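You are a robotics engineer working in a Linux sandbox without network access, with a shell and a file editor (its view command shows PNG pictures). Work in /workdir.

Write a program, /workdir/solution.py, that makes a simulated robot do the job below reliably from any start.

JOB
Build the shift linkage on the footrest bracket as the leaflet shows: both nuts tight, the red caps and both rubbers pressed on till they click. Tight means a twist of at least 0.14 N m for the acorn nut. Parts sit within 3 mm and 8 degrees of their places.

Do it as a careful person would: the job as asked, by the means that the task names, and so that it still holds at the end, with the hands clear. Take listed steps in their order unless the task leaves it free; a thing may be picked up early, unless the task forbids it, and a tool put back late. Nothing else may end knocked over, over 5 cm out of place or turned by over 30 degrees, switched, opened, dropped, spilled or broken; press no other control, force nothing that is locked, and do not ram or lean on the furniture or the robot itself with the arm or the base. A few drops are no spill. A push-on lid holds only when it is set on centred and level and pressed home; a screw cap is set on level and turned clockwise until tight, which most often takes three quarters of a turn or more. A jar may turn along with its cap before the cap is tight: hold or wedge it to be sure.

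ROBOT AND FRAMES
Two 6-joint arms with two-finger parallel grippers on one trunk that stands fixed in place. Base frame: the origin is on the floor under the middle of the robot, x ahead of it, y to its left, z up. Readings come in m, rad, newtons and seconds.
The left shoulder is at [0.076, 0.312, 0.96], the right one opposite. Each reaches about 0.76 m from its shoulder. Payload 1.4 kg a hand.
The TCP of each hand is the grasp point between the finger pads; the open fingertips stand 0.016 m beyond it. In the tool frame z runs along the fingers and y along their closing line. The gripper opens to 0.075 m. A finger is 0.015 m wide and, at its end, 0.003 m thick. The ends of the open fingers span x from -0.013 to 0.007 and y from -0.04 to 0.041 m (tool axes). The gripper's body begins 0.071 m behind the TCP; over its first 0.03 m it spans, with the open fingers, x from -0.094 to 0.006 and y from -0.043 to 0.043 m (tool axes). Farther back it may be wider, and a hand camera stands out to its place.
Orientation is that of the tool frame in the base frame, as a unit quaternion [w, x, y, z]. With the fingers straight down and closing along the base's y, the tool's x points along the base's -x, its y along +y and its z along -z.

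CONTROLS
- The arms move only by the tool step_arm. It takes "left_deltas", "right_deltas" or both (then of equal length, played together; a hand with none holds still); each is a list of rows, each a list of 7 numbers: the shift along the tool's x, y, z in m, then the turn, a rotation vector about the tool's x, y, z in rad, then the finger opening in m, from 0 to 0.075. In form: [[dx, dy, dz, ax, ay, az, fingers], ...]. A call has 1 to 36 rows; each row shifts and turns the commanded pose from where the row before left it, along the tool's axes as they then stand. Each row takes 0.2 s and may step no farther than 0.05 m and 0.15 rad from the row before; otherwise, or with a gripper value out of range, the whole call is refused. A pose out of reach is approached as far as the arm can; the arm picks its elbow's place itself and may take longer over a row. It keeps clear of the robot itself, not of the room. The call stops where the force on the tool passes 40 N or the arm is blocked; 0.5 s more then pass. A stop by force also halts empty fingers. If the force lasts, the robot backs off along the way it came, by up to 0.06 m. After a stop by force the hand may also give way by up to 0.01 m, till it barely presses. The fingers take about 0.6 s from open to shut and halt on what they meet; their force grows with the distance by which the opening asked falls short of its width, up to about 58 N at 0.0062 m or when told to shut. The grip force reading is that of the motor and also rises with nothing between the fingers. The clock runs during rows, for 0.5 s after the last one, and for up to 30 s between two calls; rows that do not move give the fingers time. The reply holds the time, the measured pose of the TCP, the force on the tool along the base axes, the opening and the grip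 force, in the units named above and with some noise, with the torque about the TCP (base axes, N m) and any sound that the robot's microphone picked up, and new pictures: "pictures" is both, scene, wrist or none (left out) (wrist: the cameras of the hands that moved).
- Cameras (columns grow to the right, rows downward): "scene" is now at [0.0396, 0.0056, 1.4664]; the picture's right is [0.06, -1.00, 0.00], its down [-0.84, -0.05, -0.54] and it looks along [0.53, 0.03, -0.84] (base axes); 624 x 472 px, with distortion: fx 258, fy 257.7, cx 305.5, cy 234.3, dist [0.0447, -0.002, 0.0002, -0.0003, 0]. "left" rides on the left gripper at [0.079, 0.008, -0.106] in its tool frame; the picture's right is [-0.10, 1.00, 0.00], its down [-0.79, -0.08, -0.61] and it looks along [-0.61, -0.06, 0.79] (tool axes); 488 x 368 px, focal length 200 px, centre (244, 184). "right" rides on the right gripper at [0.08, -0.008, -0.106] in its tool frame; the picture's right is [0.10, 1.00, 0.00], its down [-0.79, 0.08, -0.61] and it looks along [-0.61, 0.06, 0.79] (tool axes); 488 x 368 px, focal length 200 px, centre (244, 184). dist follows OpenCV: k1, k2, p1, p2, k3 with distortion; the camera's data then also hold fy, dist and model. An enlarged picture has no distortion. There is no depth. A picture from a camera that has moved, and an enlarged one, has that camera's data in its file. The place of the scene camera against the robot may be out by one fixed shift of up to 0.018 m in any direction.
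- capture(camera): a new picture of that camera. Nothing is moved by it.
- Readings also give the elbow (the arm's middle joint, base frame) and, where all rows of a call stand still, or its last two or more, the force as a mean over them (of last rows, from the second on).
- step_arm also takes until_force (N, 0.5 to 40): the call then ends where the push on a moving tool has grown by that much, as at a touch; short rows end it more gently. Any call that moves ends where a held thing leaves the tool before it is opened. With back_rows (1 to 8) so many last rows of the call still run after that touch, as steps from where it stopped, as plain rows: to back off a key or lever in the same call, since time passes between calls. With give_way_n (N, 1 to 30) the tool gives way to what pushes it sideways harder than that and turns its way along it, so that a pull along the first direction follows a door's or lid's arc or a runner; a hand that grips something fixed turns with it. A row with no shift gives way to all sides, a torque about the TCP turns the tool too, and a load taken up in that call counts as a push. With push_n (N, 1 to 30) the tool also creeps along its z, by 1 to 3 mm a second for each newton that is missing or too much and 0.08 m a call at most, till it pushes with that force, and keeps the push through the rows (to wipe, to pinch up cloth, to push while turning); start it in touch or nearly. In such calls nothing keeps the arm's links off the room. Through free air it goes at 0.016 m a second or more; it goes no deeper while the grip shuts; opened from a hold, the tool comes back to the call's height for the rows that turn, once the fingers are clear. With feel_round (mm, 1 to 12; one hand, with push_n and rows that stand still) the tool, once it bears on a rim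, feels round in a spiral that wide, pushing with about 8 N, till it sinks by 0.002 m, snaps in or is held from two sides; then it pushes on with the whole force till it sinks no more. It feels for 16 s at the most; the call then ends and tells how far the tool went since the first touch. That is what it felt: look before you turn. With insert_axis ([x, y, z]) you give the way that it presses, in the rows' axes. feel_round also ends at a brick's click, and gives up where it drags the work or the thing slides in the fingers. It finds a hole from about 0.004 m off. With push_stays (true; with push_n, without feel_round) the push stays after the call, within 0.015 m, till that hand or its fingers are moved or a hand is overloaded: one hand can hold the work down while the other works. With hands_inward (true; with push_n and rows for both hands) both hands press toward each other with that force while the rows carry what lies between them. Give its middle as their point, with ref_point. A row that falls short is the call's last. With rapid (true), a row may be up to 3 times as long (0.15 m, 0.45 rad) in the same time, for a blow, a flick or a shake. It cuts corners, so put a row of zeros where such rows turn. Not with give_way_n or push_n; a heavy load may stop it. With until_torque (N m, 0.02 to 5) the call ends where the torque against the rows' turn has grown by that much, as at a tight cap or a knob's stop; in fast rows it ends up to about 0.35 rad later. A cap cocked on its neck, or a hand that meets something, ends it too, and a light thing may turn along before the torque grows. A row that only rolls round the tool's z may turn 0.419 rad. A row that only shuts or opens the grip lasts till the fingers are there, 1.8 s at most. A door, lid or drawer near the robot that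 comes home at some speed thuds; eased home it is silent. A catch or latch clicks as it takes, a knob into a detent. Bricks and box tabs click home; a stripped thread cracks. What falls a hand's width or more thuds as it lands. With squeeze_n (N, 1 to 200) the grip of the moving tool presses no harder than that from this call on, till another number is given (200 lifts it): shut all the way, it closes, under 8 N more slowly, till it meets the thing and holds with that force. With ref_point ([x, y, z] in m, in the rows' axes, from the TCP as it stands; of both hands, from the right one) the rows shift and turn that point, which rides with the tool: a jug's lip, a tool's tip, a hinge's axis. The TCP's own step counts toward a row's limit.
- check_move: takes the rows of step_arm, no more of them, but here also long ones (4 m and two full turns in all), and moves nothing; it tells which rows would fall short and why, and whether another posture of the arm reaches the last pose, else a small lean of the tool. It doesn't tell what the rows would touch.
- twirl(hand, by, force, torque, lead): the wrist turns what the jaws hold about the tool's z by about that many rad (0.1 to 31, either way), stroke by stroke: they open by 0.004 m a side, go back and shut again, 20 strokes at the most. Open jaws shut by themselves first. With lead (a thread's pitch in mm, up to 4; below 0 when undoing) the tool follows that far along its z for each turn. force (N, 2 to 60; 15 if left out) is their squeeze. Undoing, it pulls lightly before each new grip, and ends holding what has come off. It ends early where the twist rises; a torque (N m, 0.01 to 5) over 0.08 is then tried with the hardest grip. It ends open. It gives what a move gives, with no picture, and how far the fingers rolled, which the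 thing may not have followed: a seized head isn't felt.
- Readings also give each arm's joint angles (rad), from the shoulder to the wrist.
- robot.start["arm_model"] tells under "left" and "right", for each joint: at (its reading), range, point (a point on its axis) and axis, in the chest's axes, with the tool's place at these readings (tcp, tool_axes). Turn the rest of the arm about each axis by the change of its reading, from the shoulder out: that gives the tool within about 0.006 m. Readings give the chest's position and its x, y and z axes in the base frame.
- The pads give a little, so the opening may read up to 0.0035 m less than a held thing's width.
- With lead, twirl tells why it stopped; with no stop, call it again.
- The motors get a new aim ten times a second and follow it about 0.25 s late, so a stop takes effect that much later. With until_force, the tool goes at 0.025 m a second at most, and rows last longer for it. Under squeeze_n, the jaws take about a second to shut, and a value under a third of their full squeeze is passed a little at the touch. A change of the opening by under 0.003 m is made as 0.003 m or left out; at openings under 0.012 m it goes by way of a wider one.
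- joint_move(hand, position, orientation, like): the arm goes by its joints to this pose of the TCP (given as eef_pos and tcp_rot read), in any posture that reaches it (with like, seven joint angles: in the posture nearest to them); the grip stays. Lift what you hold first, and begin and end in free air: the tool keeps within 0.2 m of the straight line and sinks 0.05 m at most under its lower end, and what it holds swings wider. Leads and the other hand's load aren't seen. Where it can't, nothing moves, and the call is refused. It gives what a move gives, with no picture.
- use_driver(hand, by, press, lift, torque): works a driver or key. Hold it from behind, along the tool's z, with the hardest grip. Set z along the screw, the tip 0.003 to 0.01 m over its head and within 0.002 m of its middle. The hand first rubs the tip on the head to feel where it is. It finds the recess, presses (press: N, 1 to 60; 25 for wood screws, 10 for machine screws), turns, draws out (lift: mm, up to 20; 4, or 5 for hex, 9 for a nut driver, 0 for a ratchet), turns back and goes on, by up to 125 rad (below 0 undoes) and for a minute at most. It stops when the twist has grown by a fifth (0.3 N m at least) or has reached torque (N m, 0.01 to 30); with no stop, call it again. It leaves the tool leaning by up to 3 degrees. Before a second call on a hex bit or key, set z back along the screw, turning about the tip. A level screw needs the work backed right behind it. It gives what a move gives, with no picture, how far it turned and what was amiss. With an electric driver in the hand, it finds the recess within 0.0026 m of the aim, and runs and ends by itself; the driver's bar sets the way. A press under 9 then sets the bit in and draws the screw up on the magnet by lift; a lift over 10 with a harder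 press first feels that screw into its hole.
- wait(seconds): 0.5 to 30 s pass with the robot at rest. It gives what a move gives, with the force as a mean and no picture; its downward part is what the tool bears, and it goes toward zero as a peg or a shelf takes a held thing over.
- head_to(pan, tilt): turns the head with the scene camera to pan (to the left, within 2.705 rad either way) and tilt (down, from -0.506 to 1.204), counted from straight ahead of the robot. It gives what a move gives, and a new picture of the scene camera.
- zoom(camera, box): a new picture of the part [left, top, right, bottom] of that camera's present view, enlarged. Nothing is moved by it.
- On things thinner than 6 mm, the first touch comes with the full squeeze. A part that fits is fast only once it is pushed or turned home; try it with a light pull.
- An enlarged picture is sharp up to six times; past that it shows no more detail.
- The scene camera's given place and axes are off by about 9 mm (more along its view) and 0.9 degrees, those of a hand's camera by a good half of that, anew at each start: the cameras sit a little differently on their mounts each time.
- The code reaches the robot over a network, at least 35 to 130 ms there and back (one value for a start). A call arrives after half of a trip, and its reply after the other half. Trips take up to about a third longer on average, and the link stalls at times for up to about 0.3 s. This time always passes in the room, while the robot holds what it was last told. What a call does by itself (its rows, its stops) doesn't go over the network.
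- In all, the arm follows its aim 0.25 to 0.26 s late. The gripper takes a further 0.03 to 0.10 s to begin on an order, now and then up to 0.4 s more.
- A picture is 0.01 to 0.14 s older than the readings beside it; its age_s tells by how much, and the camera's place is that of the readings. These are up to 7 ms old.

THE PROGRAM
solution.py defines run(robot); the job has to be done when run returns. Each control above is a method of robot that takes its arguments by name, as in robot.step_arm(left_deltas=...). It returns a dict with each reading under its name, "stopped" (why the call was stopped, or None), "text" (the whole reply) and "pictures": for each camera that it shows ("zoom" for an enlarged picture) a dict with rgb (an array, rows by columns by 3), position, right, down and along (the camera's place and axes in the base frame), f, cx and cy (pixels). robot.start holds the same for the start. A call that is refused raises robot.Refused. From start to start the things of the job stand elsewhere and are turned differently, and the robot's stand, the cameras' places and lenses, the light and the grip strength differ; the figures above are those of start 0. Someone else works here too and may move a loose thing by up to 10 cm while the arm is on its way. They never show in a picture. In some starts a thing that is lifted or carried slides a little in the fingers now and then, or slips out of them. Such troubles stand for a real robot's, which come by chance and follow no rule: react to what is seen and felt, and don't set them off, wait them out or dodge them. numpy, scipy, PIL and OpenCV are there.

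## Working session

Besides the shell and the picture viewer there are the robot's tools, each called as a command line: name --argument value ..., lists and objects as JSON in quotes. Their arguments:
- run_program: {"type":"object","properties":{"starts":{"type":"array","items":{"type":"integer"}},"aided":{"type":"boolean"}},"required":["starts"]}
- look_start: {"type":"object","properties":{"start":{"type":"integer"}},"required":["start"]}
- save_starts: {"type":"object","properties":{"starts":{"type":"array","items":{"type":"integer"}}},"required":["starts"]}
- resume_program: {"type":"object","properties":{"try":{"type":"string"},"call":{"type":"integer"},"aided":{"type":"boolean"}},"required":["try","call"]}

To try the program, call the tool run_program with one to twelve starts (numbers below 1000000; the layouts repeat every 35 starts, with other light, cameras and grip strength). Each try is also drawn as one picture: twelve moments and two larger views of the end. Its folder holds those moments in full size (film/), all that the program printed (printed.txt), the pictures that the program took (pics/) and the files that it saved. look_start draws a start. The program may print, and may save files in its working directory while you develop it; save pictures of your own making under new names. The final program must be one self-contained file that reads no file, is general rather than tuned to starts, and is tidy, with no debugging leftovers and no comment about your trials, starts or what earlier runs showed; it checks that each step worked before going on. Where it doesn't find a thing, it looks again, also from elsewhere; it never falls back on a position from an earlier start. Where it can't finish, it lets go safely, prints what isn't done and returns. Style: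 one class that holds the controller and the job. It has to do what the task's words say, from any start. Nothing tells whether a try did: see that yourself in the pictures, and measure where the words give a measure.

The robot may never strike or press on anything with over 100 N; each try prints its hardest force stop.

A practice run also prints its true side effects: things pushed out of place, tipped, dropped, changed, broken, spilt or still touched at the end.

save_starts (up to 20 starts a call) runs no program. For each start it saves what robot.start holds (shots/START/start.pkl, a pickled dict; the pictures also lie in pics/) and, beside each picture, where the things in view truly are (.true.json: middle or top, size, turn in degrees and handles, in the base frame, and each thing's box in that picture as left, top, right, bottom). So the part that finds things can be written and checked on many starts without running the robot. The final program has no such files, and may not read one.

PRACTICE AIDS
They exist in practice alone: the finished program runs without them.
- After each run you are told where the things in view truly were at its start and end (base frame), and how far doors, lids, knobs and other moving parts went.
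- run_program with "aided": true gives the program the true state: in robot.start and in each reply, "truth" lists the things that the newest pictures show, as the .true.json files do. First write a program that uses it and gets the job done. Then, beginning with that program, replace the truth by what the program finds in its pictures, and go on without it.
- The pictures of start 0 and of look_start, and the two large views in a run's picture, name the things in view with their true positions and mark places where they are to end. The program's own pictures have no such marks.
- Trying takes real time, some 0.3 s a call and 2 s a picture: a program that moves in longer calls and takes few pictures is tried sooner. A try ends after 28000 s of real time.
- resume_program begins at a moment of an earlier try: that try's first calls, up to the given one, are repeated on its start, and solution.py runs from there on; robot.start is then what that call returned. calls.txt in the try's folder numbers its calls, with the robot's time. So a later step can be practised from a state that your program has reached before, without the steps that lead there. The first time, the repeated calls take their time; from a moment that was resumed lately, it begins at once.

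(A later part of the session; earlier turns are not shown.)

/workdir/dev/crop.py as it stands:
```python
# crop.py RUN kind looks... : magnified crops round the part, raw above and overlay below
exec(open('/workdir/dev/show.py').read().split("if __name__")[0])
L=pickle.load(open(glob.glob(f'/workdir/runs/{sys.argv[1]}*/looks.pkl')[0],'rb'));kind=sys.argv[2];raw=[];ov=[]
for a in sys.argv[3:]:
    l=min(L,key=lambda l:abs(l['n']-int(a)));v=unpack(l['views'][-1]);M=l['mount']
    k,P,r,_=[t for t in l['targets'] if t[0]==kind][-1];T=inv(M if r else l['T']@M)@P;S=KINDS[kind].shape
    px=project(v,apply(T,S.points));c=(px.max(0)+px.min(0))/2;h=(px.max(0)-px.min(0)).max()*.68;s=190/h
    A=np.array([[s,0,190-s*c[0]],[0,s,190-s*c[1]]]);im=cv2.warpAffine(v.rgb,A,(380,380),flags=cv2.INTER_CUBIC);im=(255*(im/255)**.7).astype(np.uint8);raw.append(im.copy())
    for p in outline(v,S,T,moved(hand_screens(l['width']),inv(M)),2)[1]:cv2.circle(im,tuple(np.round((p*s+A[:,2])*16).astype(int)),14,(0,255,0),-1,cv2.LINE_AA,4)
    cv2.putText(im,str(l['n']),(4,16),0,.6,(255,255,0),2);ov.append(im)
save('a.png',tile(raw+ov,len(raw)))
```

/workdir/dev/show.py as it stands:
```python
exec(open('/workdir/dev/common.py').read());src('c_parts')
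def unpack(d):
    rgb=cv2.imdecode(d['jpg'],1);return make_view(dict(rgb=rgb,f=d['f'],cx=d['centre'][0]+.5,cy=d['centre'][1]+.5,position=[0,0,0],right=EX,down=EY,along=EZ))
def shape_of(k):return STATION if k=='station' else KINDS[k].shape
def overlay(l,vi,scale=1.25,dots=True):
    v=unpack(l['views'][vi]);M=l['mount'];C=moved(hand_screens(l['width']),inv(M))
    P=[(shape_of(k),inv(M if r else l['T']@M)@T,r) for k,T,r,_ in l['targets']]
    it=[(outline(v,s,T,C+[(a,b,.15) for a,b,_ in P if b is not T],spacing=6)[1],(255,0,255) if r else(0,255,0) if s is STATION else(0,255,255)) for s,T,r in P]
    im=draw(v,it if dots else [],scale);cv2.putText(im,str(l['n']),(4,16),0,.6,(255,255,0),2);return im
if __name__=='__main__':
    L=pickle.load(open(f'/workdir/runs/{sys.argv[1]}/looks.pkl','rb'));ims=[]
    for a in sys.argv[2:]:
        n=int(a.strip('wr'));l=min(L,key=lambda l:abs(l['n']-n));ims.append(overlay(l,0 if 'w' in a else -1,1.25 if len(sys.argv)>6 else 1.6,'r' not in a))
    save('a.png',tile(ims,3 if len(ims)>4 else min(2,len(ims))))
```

View /workdir/tmp/a.png

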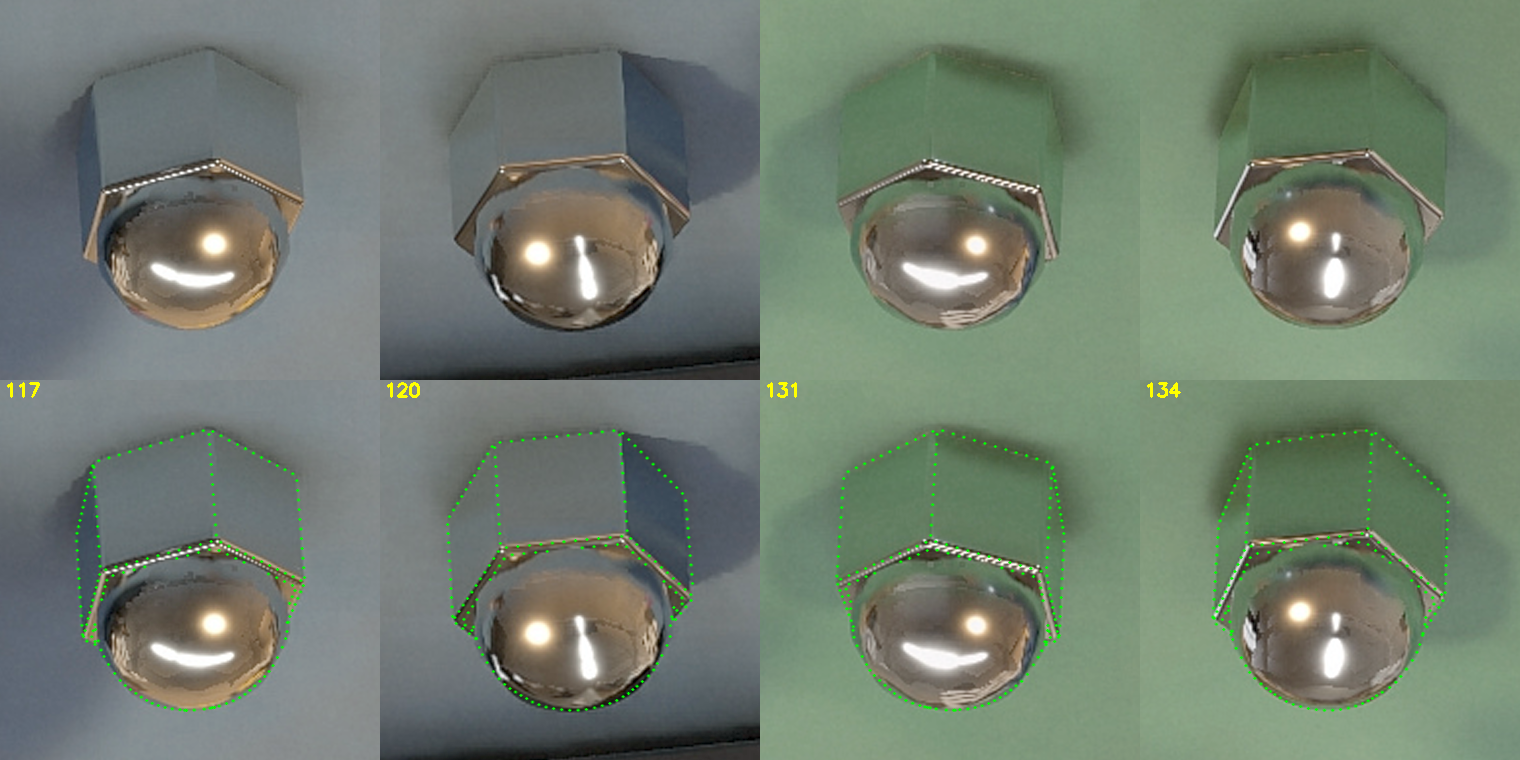

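```bash
cd /workdir && python3 dev/crop.py 037 "toe rubber" 169 172 175 179 && cp tmp/a.png tmp/b.png && python3 dev/show.py 037_start7 182 185r 188r 191r 108 144r
```

```text
(no output)
```

View /workdir/tmp/b.png

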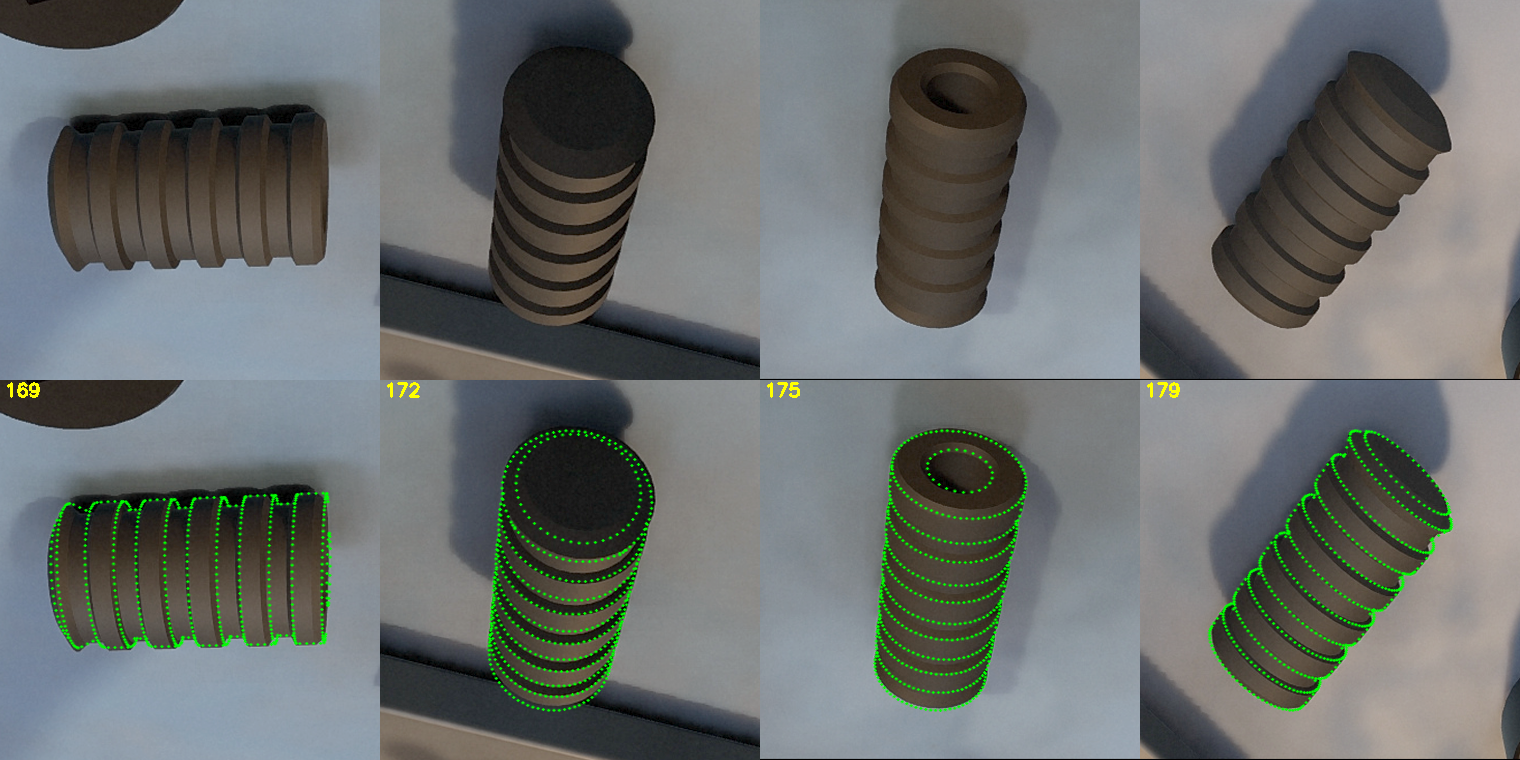

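View /workdir/tmp/a.png

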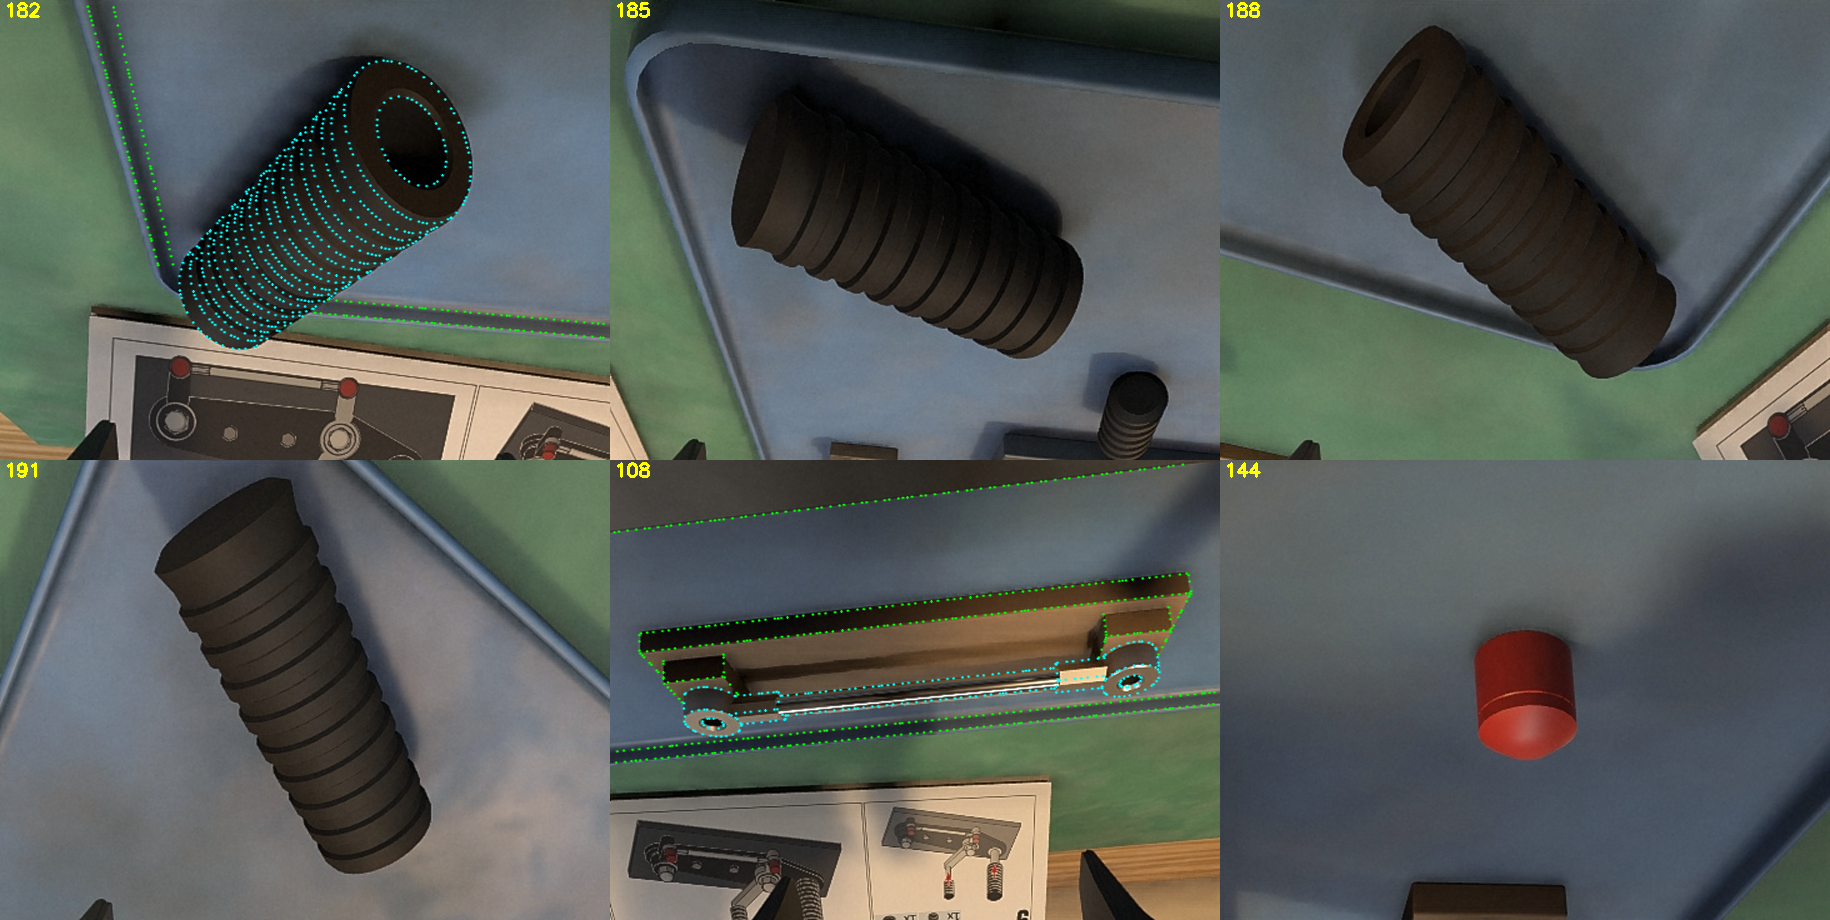

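```bash
cd /workdir; ls; ls src dev; wc -l src/*; cat src/a_geom.py src/b_shape.py src/c_parts.py
```

```text
dev
mont.py
pics
runs
shots
solution.py
src
start0
tmp
dev:
base.py
build.py
bundle.py
cmp.py
common.py
crop.py
e1.py
e2.py
e3.py
e4.py
e5.py
e6.py
f1.py
hooks.py
k1.py
k2.py
k3.py
k4.py
k5.py
k6.py
k7.py
k8.py
k9.py
lg.py
m1.py
m2.py
m3.py
m4.py
m5.py
m6.py
n1.py
n2.py
n3.py
n4.py
n5.py
p1.py
p2.py
p3.py
probe.py
r1.py
r2.py
refit.py
s1.py
s2.py
show.py
steady.py
sub.py
truth.py
vis.py
x0.py
x1.py
x2.py
x3.py
x4.py
x5.py
x6.py

src:
a_geom.py
b_shape.py
c_parts.py
d_vision.py
e_find.py
f_arm.py
g_plan.py
h_steps.py
i_ctrl.py
  151 src/a_geom.py
  106 src/b_shape.py
  203 src/c_parts.py
  152 src/d_vision.py
  163 src/e_find.py
   76 src/f_arm.py
  179 src/g_plan.py
   41 src/h_steps.py
  408 src/i_ctrl.py
 1479 total
"""Builds the shift linkage on the footrest bracket with two arms and three cameras.

Lengths are in mm and angles in rad. Poses are 4 x 4 matrices in the work frame, which has its
origin on the tray floor under the middle of the bracket, y along the bracket and z up.
"""
from itertools import product
from types import SimpleNamespace as Record

import cv2
import numpy as np
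from scipy.spatial.transform import Rotation

DEG = np.pi / 180
EX, EY, EZ = np.eye(3)
EYE = np.eye(4)
HANDS = ("left", "right")


# ---------------------------------------------------------------- rigid motions

def unit(v):
    return v / np.maximum(np.linalg.norm(v, axis=-1, keepdims=True), 1e-12)


def rot(vector):
    vector = np.array(vector, float)
    return Rotation.from_rotvec(vector.reshape(-1, 3)).as_matrix().reshape(*vector.shape, 3)


def rotvec(R):
    return Rotation.from_matrix(np.array(R).reshape(-1, 3, 3)).as_rotvec().reshape(R.shape[:-1])


def pose(p=(0, 0, 0), R=np.eye(3)):
    p = np.asarray(p, float)
    T = np.zeros((*np.broadcast_shapes(p.shape[:-1], R.shape[:-2]), 4, 4))
    T[..., :3, :3], T[..., :3, 3], T[..., 3, 3] = R, p, 1
    return T


def turn(axis, angle):
    return pose(R=rot(np.multiply.outer(angle, axis)))


def inv(T):
    R = np.swapaxes(T[..., :3, :3], -1, -2)
    return pose(-(R @ T[..., :3, 3:])[..., 0], R)


def apply(T, points):
    points = np.asarray(points, float)
    shift = T[..., :3, 3] if points.ndim == 1 else T[..., None, :3, 3]
    return points @ np.swapaxes(T[..., :3, :3], -1, -2) + shift


def nudged(T, step):
    """T shifted, and turned about its own origin, by a step along the outer axes."""
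    return pose(T[..., :3, 3] + step[..., :3], rot(step[..., 3:]) @ T[..., :3, :3])


def gap(A, B):
    """The step that nudges A into B."""
    R = B[..., :3, :3] @ np.swapaxes(A[..., :3, :3], -1, -2)
    return np.concatenate([B[..., :3, 3] - A[..., :3, 3], rotvec(R)], -1)


def raised(T, height):
    return pose(np.multiply.outer(height, EZ)) @ T


def wrap(angle, period=2 * np.pi):
    return (angle + period / 2) % period - period / 2


def angle_about(axis, a, b):
    def dot(u, v):
        return (u * v).sum(-1)
    return np.arctan2(dot(np.cross(a, b), axis), dot(a, b) - dot(a, axis) * dot(b, axis))


def heading(T):
    return np.arctan2(T[..., 1, 0], T[..., 0, 0])


def downward(yaw, lean=0.0):
    """Fingers down with the camera on the side opposite yaw; they lean toward yaw by lean."""
    return turn(EZ, yaw) @ turn(EY, np.pi - np.asarray(lean))


# ---------------------------------------------------------------- arm kinematics

def make_chain(model, chest):
    used = [0, 1, 3, 4, 5, 6]
    points = (np.array(model["point"])[used] + chest) * 1000
    axes = unit(np.array(model["axis"])[used])
    axes[2] = axes[3] = axes[1]
    tool = pose((np.array(model["tcp"]) + chest) * 1000,
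                Rotation.from_matrix(np.transpose(model["tool_axes"])).as_matrix())
    wrist = points[5] + axes[5] * ((points[4] - points[5]) @ axes[5])
    return Record(at=np.array(model["at"])[used], limits=np.array(model["range"])[used],
                  points=points, axes=axes, tool=tool, wrist=wrist)


def forward(chain, q):
    """Tool poses and Jacobians for joint angles."""
    T, axes, points = EYE, [], []
    for axis, point, angle in zip(chain.axes, chain.points, np.moveaxis(q - chain.at, -1, 0)):
        T = T @ pose(point) @ turn(axis, angle) @ pose(-point)
        axes.append(T[..., :3, :3] @ axis)
        points.append(apply(T, point))
    T = T @ chain.tool
    columns = [np.concatenate([np.cross(a, T[..., :3, 3] - p), a], -1) for a, p in zip(axes, points)]
    return T, np.stack(columns, -1)


def backward(chain, T):
    """Joint angles for tool poses; the elbow's is NaN where the arm is too short."""
    p, a = chain.points, chain.axes
    out = unit(np.cross(a[1], EZ))
    out *= np.sign(out @ (chain.wrist - p[0]))
    up = np.cross(a[1], out)

    def flat(v):
        return v @ out + 1j * (v @ up)

    M = T @ inv(chain.tool)
    swing = angle_about(a[0], out, apply(M, chain.wrist) - p[0])
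    M = pose(p[0]) @ turn(a[0], -swing) @ pose(-p[0]) @ M
    roll_axis = M[..., :3, :3] @ a[5]
    bend_axis = unit(np.cross(a[1], roll_axis)) * np.sign(np.cross(a[1], a[5]) @ a[4])
    pitch = np.angle(flat(bend_axis) / flat(a[4]))
    reach = flat(apply(M, chain.wrist) - p[1]) - flat(chain.wrist - p[3]) * np.exp(1j * pitch)
    upper, fore = flat(p[2] - p[1]), flat(p[3] - p[2])
    with np.errstate(invalid="ignore"):
        fold = np.arccos((abs(reach) ** 2 - abs(upper) ** 2 - abs(fore) ** 2) / (2 * abs(upper * fore)))
    elbow = fold * np.sign(np.angle(fore / upper)) - np.angle(fore / upper)
    shoulder = np.angle(reach) - np.angle(upper + fore * np.exp(1j * elbow))
    R = rot(np.multiply.outer(pitch, a[1]))
    bend = angle_about(bend_axis, R @ a[5], roll_axis)
    roll = angle_about(roll_axis, bend_axis, M[..., :3, :3] @ a[4])
    q = chain.at + np.stack([swing, shoulder, elbow, pitch - shoulder - elbow, bend, roll], -1)
    middle = chain.limits.mean(1)
    return middle + wrap(q - middle)


def joint_room(chain, q):
    """How far the nearest joint is from its limit."""
    room = np.minimum(q - chain.limits[:, 0], chain.limits[:, 1] - q)
    return np.nan_to_num(room, nan=-1.0).min(-1)


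# ---------------------------------------------------------------- shapes

def circle(radius, at=(0, 0), corners=32, span=(0, 360)):
    angles = np.linspace(*span, corners, endpoint=span != (0, 360)) * DEG
    return np.c_[np.cos(angles), np.sin(angles)] * radius + at


def rectangle(length, width, at=(0, 0), radius=0):
    corners = np.array([[1, 1], [-1, 1], [-1, -1], [1, -1]]) * [length / 2 - radius, width / 2 - radius]
    if not radius:
        return corners + at
    return np.vstack([circle(radius, c + at, 6, (90 * k, 90 * k + 90)) for k, c in enumerate(corners)])


def solid(outline, low, high, top=None, at=EYE, rims="lh", bore=False, sides=True):
    """A convex outline drawn up from low to high. rims names the ends that show as edges."""
    count = len(outline)
    A = np.c_[outline, np.full(count, low)]
    B = np.c_[outline if top is None else top, np.full(count, high)]
    A2, B2, up = np.roll(A, -1, 0), np.roll(B, -1, 0), np.tile(EZ, (count, 1))
    normals = unit(np.cross(A2 - A + B2 - B, B - A))
    before = np.roll(normals, 1, 0)
    edges = [np.zeros((0, 13))]
    if "l" in rims:
        edges.append(np.c_[A, A2, -up if bore else normals, -up, np.zeros(count)])
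    if "h" in rims:
        edges.append(np.c_[B, B2, up if bore else normals, up, np.zeros(count)])
    if sides and not bore:
        edges.append(np.c_[A, B, normals, before, (normals * before).sum(1) > 0.85])
    edges, R = np.vstack(edges), at[:3, :3]
    faces = np.vstack([normals, -EZ, EZ]) @ R.T
    corners = apply(at, np.vstack([A, B]))
    middle = corners.mean(0)
    return Record(
        edges=np.c_[apply(at, edges[:, :3]), apply(at, edges[:, 3:6]),
                    edges[:, 6:9] @ R.T, edges[:, 9:12] @ R.T, edges[:, 12]],
        faces=faces, offsets=(faces * apply(at, np.vstack([A, A[0], B[0]]))).sum(1), bore=bore,
        corners=corners, middle=middle, radius=np.linalg.norm(corners - middle, axis=1).max())


def cylinder(radius, low, high, centre=(0, 0), top=None, corners=32, **options):
    top = None if top is None else circle(top, centre, corners)
    return solid(circle(radius, centre, corners), low, high, top, **options)


def dome(radius, low, high, centre=(0, 0), tiers=5):
    """Half an ellipsoid; the seams between its tiers show only where they lie on its outline."""
    angles = np.linspace(0, 1.45, tiers + 1)
    radii, levels = radius * np.cos(angles), low + (high - low) * np.sin(angles)
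    solids = [cylinder(radii[k], *levels[k:k + 2], centre, radii[k + 1], 24, rims="h") for k in range(tiers)]
    for lower, upper in zip(solids, solids[1:] + solids[-1:]):
        lower.edges[:24, 9:12], lower.edges[:24, 12] = upper.faces[:24], 1
    return solids


def stud(radius, low, high, centre, chamfer):
    return [cylinder(radius, low, high - chamfer, centre, corners=20, rims=""),
            cylinder(radius, high - chamfer, high, centre, radius - chamfer, 20, rims="h")]


def bar(length, half_width, height, direction):
    outline = np.vstack([[12, -half_width], circle(half_width, (length, 0), 9, (-90, 90)), [12, half_width]])
    return solid(outline, 0, height, at=turn(EZ, direction))


def make_shape(solids, like=None):
    """Solids together with points along their edges."""
    edges = np.vstack([s.edges for s in solids])
    owner = np.concatenate([np.full(len(s.edges), k) for k, s in enumerate(solids)])
    counts = np.maximum(1, np.linalg.norm(edges[:, 3:6] - edges[:, :3], axis=1).round()).astype(int)
    index = np.repeat(np.arange(len(edges)), counts)
    share = np.concatenate([(np.arange(n) + 0.5) / n for n in counts])
    if like is not None:
        index, share = like.index, like.share
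    edges, owner = edges[index], owner[index]
    points = edges[:, :3] + (edges[:, 3:6] - edges[:, :3]) * share[:, None]
    keep = np.ones(len(points), bool)
    for k, s in enumerate(solids):
        if not s.bore and like is None:
            depth = points @ s.faces.T - s.offsets
            buried = (depth < 0.05).all(1) & ((depth > -0.3).sum(1) <= 1)
            keep &= ~(buried & (owner != k) & ~np.array([o.bore for o in solids])[owner])
    edges = edges[keep]
    return Record(solids=[s for s in solids if not s.bore], points=points[keep], index=index[keep], share=share[keep],
                  along=unit(edges[:, 3:6] - edges[:, :3]), normals=(edges[:, 6:9], edges[:, 9:12]),
                  smooth=edges[:, 12] > 0)


def hidden(shape, eye, points, slack=0.15):
    """Which points the shape covers, seen from eye; a negative slack widens the shape."""
    rays = points - eye
    lengths = (rays * rays).sum(1)
    covered = np.zeros(len(points), bool)
    for s in shape.solids:
        share = np.clip(rays @ (s.middle - eye) / lengths, 0, 1)
        miss = eye + share[:, None] * rays - s.middle
        near = np.flatnonzero(((miss * miss).sum(1) < (s.radius + 2) ** 2) & ~covered)
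        if len(near):
            speed = rays[near] @ s.faces.T
            with np.errstate(all="ignore"):
                meet = (s.offsets - slack - s.faces @ eye) / speed
            enter = np.maximum(np.where(speed < 0, meet, 0).max(1), 0)
            covered[near] = enter < np.minimum(np.where(speed >= 0, meet, 1).min(1), 1)
    return covered


# ---------------------------------------------------------------- the station, the parts, the hand

PIVOT, SHAFT, POST = (-5, 40), (-5, -100), (20, 100)
CRANK = 45
TOE = (75, -30)
TRAY = (-125, 175, -330, 330)
MAT_LEVEL = -4


def station_solids():
    casting = [np.vstack([circle(21.31 - inset, SHAFT, 10, (181, 354)), circle(23.27 - inset, POST, 10, (-6, 148)),
                          [inset - 28.56, 44.49]]) for inset in (0, 1.80)]
    along_x, along_y = turn(EY, np.pi / 2), turn(EX, np.pi / 2)
    return [
        solid(rectangle(109.41, 269.42), 1.57, 14),
        solid(casting[0], 14, 21.52, rims="l"),
        solid(casting[0], 21.52, 23.90, casting[1], rims="", sides=False),
        solid(casting[0], 14, 21.52, rims="h", sides=False),
        *[cylinder(16.18, 23.90, 26, centre) for centre in (PIVOT, SHAFT, POST)],
        *[cylinder(7.02, 23.90, 27.06, (0, y), corners=6, rims="h", sides=False) for y in (-5, -55)],
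        *stud(5.05, 26, 55.77, PIVOT, 0.98),
        solid(rectangle(12.12, 12.12, SHAFT), 26, 42.67, rims="h"),
        *stud(5.05, 42.67, 55.77, SHAFT, 0.98),
        *stud(8.85, 26, 106.57, POST, 1.90),
        solid(rectangle(35.03, 169.97, (120, -10)), 1.57, 8),
        *[solid(rectangle(25.78, 19.76, (120, y)), 8, 16.05, rims="h") for y in (60, -80)],
        solid(rectangle(39.91, 39.91, (-75, 255)), 1.57, 8),
        *[cylinder(2.33, -310, 310, corners=12, rims="", at=pose([25 + 147.15 * side, 0, 5.02]) @ along_y) for side in (1, -1)],
        *[cylinder(2.33, -130, 130, corners=12, rims="", at=pose([25, 327.17 * side, 5.02]) @ along_x) for side in (1, -1)]]


def bushing_solids():
    return [cylinder(13.8, 0, 3.9), cylinder(8.8, 3.9, 15.8), cylinder(5.35, 0, 15.8, bore=True)]


def lever_solids():
    return [cylinder(17.85, 0, 12.0), cylinder(9.3, 0, 12.0, bore=True),
            bar(CRANK, 7.46, 11.7, np.pi), bar(np.hypot(*TOE), 7.46, 11.7, np.arctan2(*TOE[::-1])),
            *stud(3.0, 11.7, 27.9, (-CRANK, 0), 0.6), *stud(4.95, 11.7, 47.9, TOE, 1.2)]


def washer_solids():
    return [cylinder(13.8, 0, 2.9), cylinder(5.8, 0, 2.9, bore=True)]


def arm_solids():
    return [cylinder(15.85, 0, 18.6), solid(rectangle(12.4, 12.4), 0, 18.6, bore=True),
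            bar(CRANK, 7.6, 15.6, np.pi), *stud(2.9, 15.6, 32.5, (-CRANK, 0), 0.6)]


def nut_solids():
    return [cylinder(11.01, 0, 10.55, corners=6), cylinder(11.01, 10.55, 10.80, top=10.19, corners=6, rims="h", sides=False),
            *dome(9.24, 10.80, 19)]


def rod_solids():
    ends = [(0, 70), (0, -70)]
    return [*[cylinder(9.0, 0, 7.9, end) for end in ends], *[cylinder(3.4, 0, 7.9, end, bore=True) for end in ends],
            *[solid(rectangle(7.0, 16, (0, y)), 0.9, 7.1) for y in (54, -54)],
            cylinder(3.1, -46, 46, corners=16, at=pose([0, 0, 4]) @ turn(EX, np.pi / 2), rims="")]


def cap_solids():
    return [cylinder(7.45, 0, 13.3), cylinder(7.45, 13.3, 14.4, top=2, rims="", sides=False)]


def rubber_solids(radius, core, bore, start, width, ribs, neck, lip, length, crown):
    return [*[cylinder(radius, 8 * k + start, 8 * k + start + width, corners=24) for k in range(ribs)],
            cylinder(core, 0, neck, corners=24, rims=""), cylinder(bore, 0, 10, corners=24, rims="l", bore=True),
            cylinder(core, neck, lip, top=radius, corners=24, rims="h"),
            cylinder(radius, lip, length, top=crown, corners=24, rims="h")]


def peg_rubber_solids():
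    return rubber_solids(16.9, 15.5, 9.3, 0.5, 4.5, 10, 80.0, 85.0, 87.0, 14.5)


def toe_rubber_solids():
    return rubber_solids(10.9, 9.6, 5.3, 0.5, 4.5, 5, 38.5, 41.5, 43.0, 9.0)


FINGER_LAYERS = [  # z, then the back in x and the inner and outer face in y; the front is at x = 6
    (16, -4.74, 0, 2.37), (14, -6.67, 0, 3.05), (4, -16.16, 0, 4.84), (-8, -26.8, 0.63, 6.91),
    (-14, -32.2, 1.02, 8.7), (-22, -39.6, 1.52, 12.11), (-34, -50.12, 2.24, 17.15), (-44, -60.28, 2.86, 21.34)]


def finger_solids(side, opening=0):
    outlines = [np.array([[6, outer], [back, outer], [back, inner], [6, inner]])[::side] * [1, side]
                + [0, side * opening / 2] for _, back, inner, outer in FINGER_LAYERS]
    return [solid(outlines[k + 1], FINGER_LAYERS[k + 1][0], FINGER_LAYERS[k][0], outlines[k], rims="" if k else "h")
            for k in range(len(outlines) - 1)]


STATION = make_shape(station_solids())
FINGERS = {side: make_shape(finger_solids(side)) for side in (1, -1)}
PALM = make_shape([solid(rectangle(100, 130, (-44, 0)), -200, -44)])


def hand_screens(opening):
    return [(FINGERS[side], pose([0, side * opening / 2, 0]), -0.7) for side in (1, -1)] + [(PALM, EYE, -0.7)]


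def box_points(low, high, spacing):
    axes = [np.linspace(a, b, int(np.ceil((b - a) / spacing)) + 1) for a, b in zip(low, high)]
    points = np.array(list(product(*axes)))
    return points[(np.isclose(points, low) | np.isclose(points, high)).any(1)]


BODY_POINTS = np.vstack([box_points((-100, -55, -100), (8, 55, -53), 24),
                         box_points((-80, -38, -240), (-8, 38, -120), 40),
                         apply(pose([79.5, 0, -106]) @ turn(EY, -0.66), box_points((-60, -21, -14), (13, 21, 13), 22))])


def finger_points():
    layers, points = np.array(FINGER_LAYERS)[::-1], []
    for z in (16, 11, 5, -2, -10, -19, -28, -37, -45):
        back, inner, outer = (np.interp(z, layers[:, 0], layers[:, k]) for k in (1, 2, 3))
        points += product(np.linspace(back, 6, int((6 - back) / (7 if z > -5 else 12)) + 2),
                          np.outer([-1, 1], [inner + 0.01, outer]).ravel(), [z])
    return np.array(points)


HAND_POINTS = np.vstack([finger_points(), BODY_POINTS])
HAND_MARGINS = np.digitize(-HAND_POINTS[:, 2], [5, 40])


def hand_points(opening):
    outward = np.sign(HAND_POINTS[:, 1:2]) * (HAND_POINTS[:, 2:] > -50) * EY
    return HAND_POINTS + np.multiply.outer(opening, outward) / 2


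def rest(width, tips, yaws=(0,), spots=((0, 0),), leans=(-20, -10, 0, 10, 20, 30, 38, 45), lying=EYE, rolls=(EYE,)):
    """A way in which a part stands or lies on level ground, with the grips that take it from there.

    Of the fingertips' heights and their spots, the earlier ones are preferred.
    """
    grips, costs = [], []
    for (i, tip), (j, spot), yaw, lean, roll in product(enumerate(tips), enumerate(spots), yaws, leans, rolls):
        fingers = roll @ pose([*spot, tip + 0.8 * bool(lean)]) @ downward(yaw * DEG, lean * DEG)
        grips.append(inv(lying) @ fingers @ pose([-0.5 - 7 * np.sin(lean * DEG), 0, -16]))
        costs.append(0.5 * i + 0.3 * j + 2 * (1 + fingers[2, 2]))
    return Record(pose=lying, widths=np.full(len(grips), width), grips=np.array(grips), costs=np.array(costs))


def joined(a, b):
    """One rest with the grips of two; those of the second are a last resort."""
    return Record(pose=a.pose, widths=np.r_[a.widths, b.widths], grips=np.vstack([a.grips, b.grips]),
                  costs=np.r_[a.costs, b.costs + 1.5])


def on_side(axis_height, length):
    return pose([-length / 2, 0, axis_height]) @ turn(EY, np.pi / 2)


def both_ways(*yaws):
    return [yaw + half for yaw in yaws for half in (0, 180)]


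ROUND = 24


def turns(count):
    return turn(EZ, np.arange(count) * 2 * np.pi / count)


def make_kind(solids, symmetry, squeeze, *rests):
    """A kind of part; grips in which the open hand would touch it are left out."""
    shape = make_shape(solids)
    for way in rests:
        way.turned = symmetry < ROUND or abs(way.pose[2, 2]) < 0.5
        points = apply(way.grips, hand_points(way.widths + 10))
        free = np.all([(points @ s.faces.T - s.offsets > 2).any(-1)
                       | (np.linalg.norm(points - s.middle, axis=-1) > s.radius + 2) for s in shape.solids], (0, 2))
        way.grips, way.widths, way.costs = way.grips[free], way.widths[free], way.costs[free]
    return Record(shape=shape, symmetry=symmetry, squeeze=squeeze, rests=rests)


ROD_ROLLS = pose([0, 0, 4]) @ turn(EY, np.arange(-40, 41, 10) * DEG) @ pose([0, 0, -4])
KINDS = {
    "bushing": make_kind(bushing_solids(), ROUND, 30, rest(17.6, [6.5])),
    "lever": make_kind(lever_solids(), 1, 45, rest(35.7, [2.5, 5], both_ways(-40, -25, -10, 5, 20))),
    "washer": make_kind(washer_solids(), ROUND, 25, rest(27.6, [-2.5], leans=(-10, 0, 10, 20))),
    "arm": make_kind(arm_solids(), 1, 45, rest(31.7, [5, 9], both_ways(-40, -20, 0, 20, 40))),
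    "nut": make_kind(nut_solids(), 6, 30, rest(19, [2.5, 5])),
    "rod": make_kind(rod_solids(), 2, 45, rest(6.2, [-2], [90], [(0, 0), (0, 18), (0, -18), (0, 34), (0, -34)],
                                               leans=(-10, 0, 10, 20, 30), rolls=ROD_ROLLS)),
    "cap": make_kind(cap_solids(), ROUND, 12, rest(14.9, [3, 5.5, 7.5])),
    "peg rubber": make_kind(peg_rubber_solids(), ROUND, 20,
                            rest(33, [4, 9, 12], both_ways(0), [(12, 0), (24, 0), (0, 0)], lying=on_side(16.3, 87)), rest(33, [58])),
    "toe rubber": make_kind(toe_rubber_solids(), ROUND, 15,
                            joined(rest(21, [2, 5], both_ways(0), [(3, 0), (9, 0)], lying=on_side(10.5, 43)),
                                   rest(43, [2, 6, 9], both_ways(90), lying=on_side(10.5, 43))), rest(21, [22])),
}


def make_part(kind, T, way=None):
    return Record(kind=kind, shape=KINDS[kind].shape, pose=T, way=way, score=0.0, doubt=None, astray=None)


def ground_level(x, y):
    return 0 if TRAY[0] < x < TRAY[1] and TRAY[2] < y < TRAY[3] else MAT_LEVEL
```

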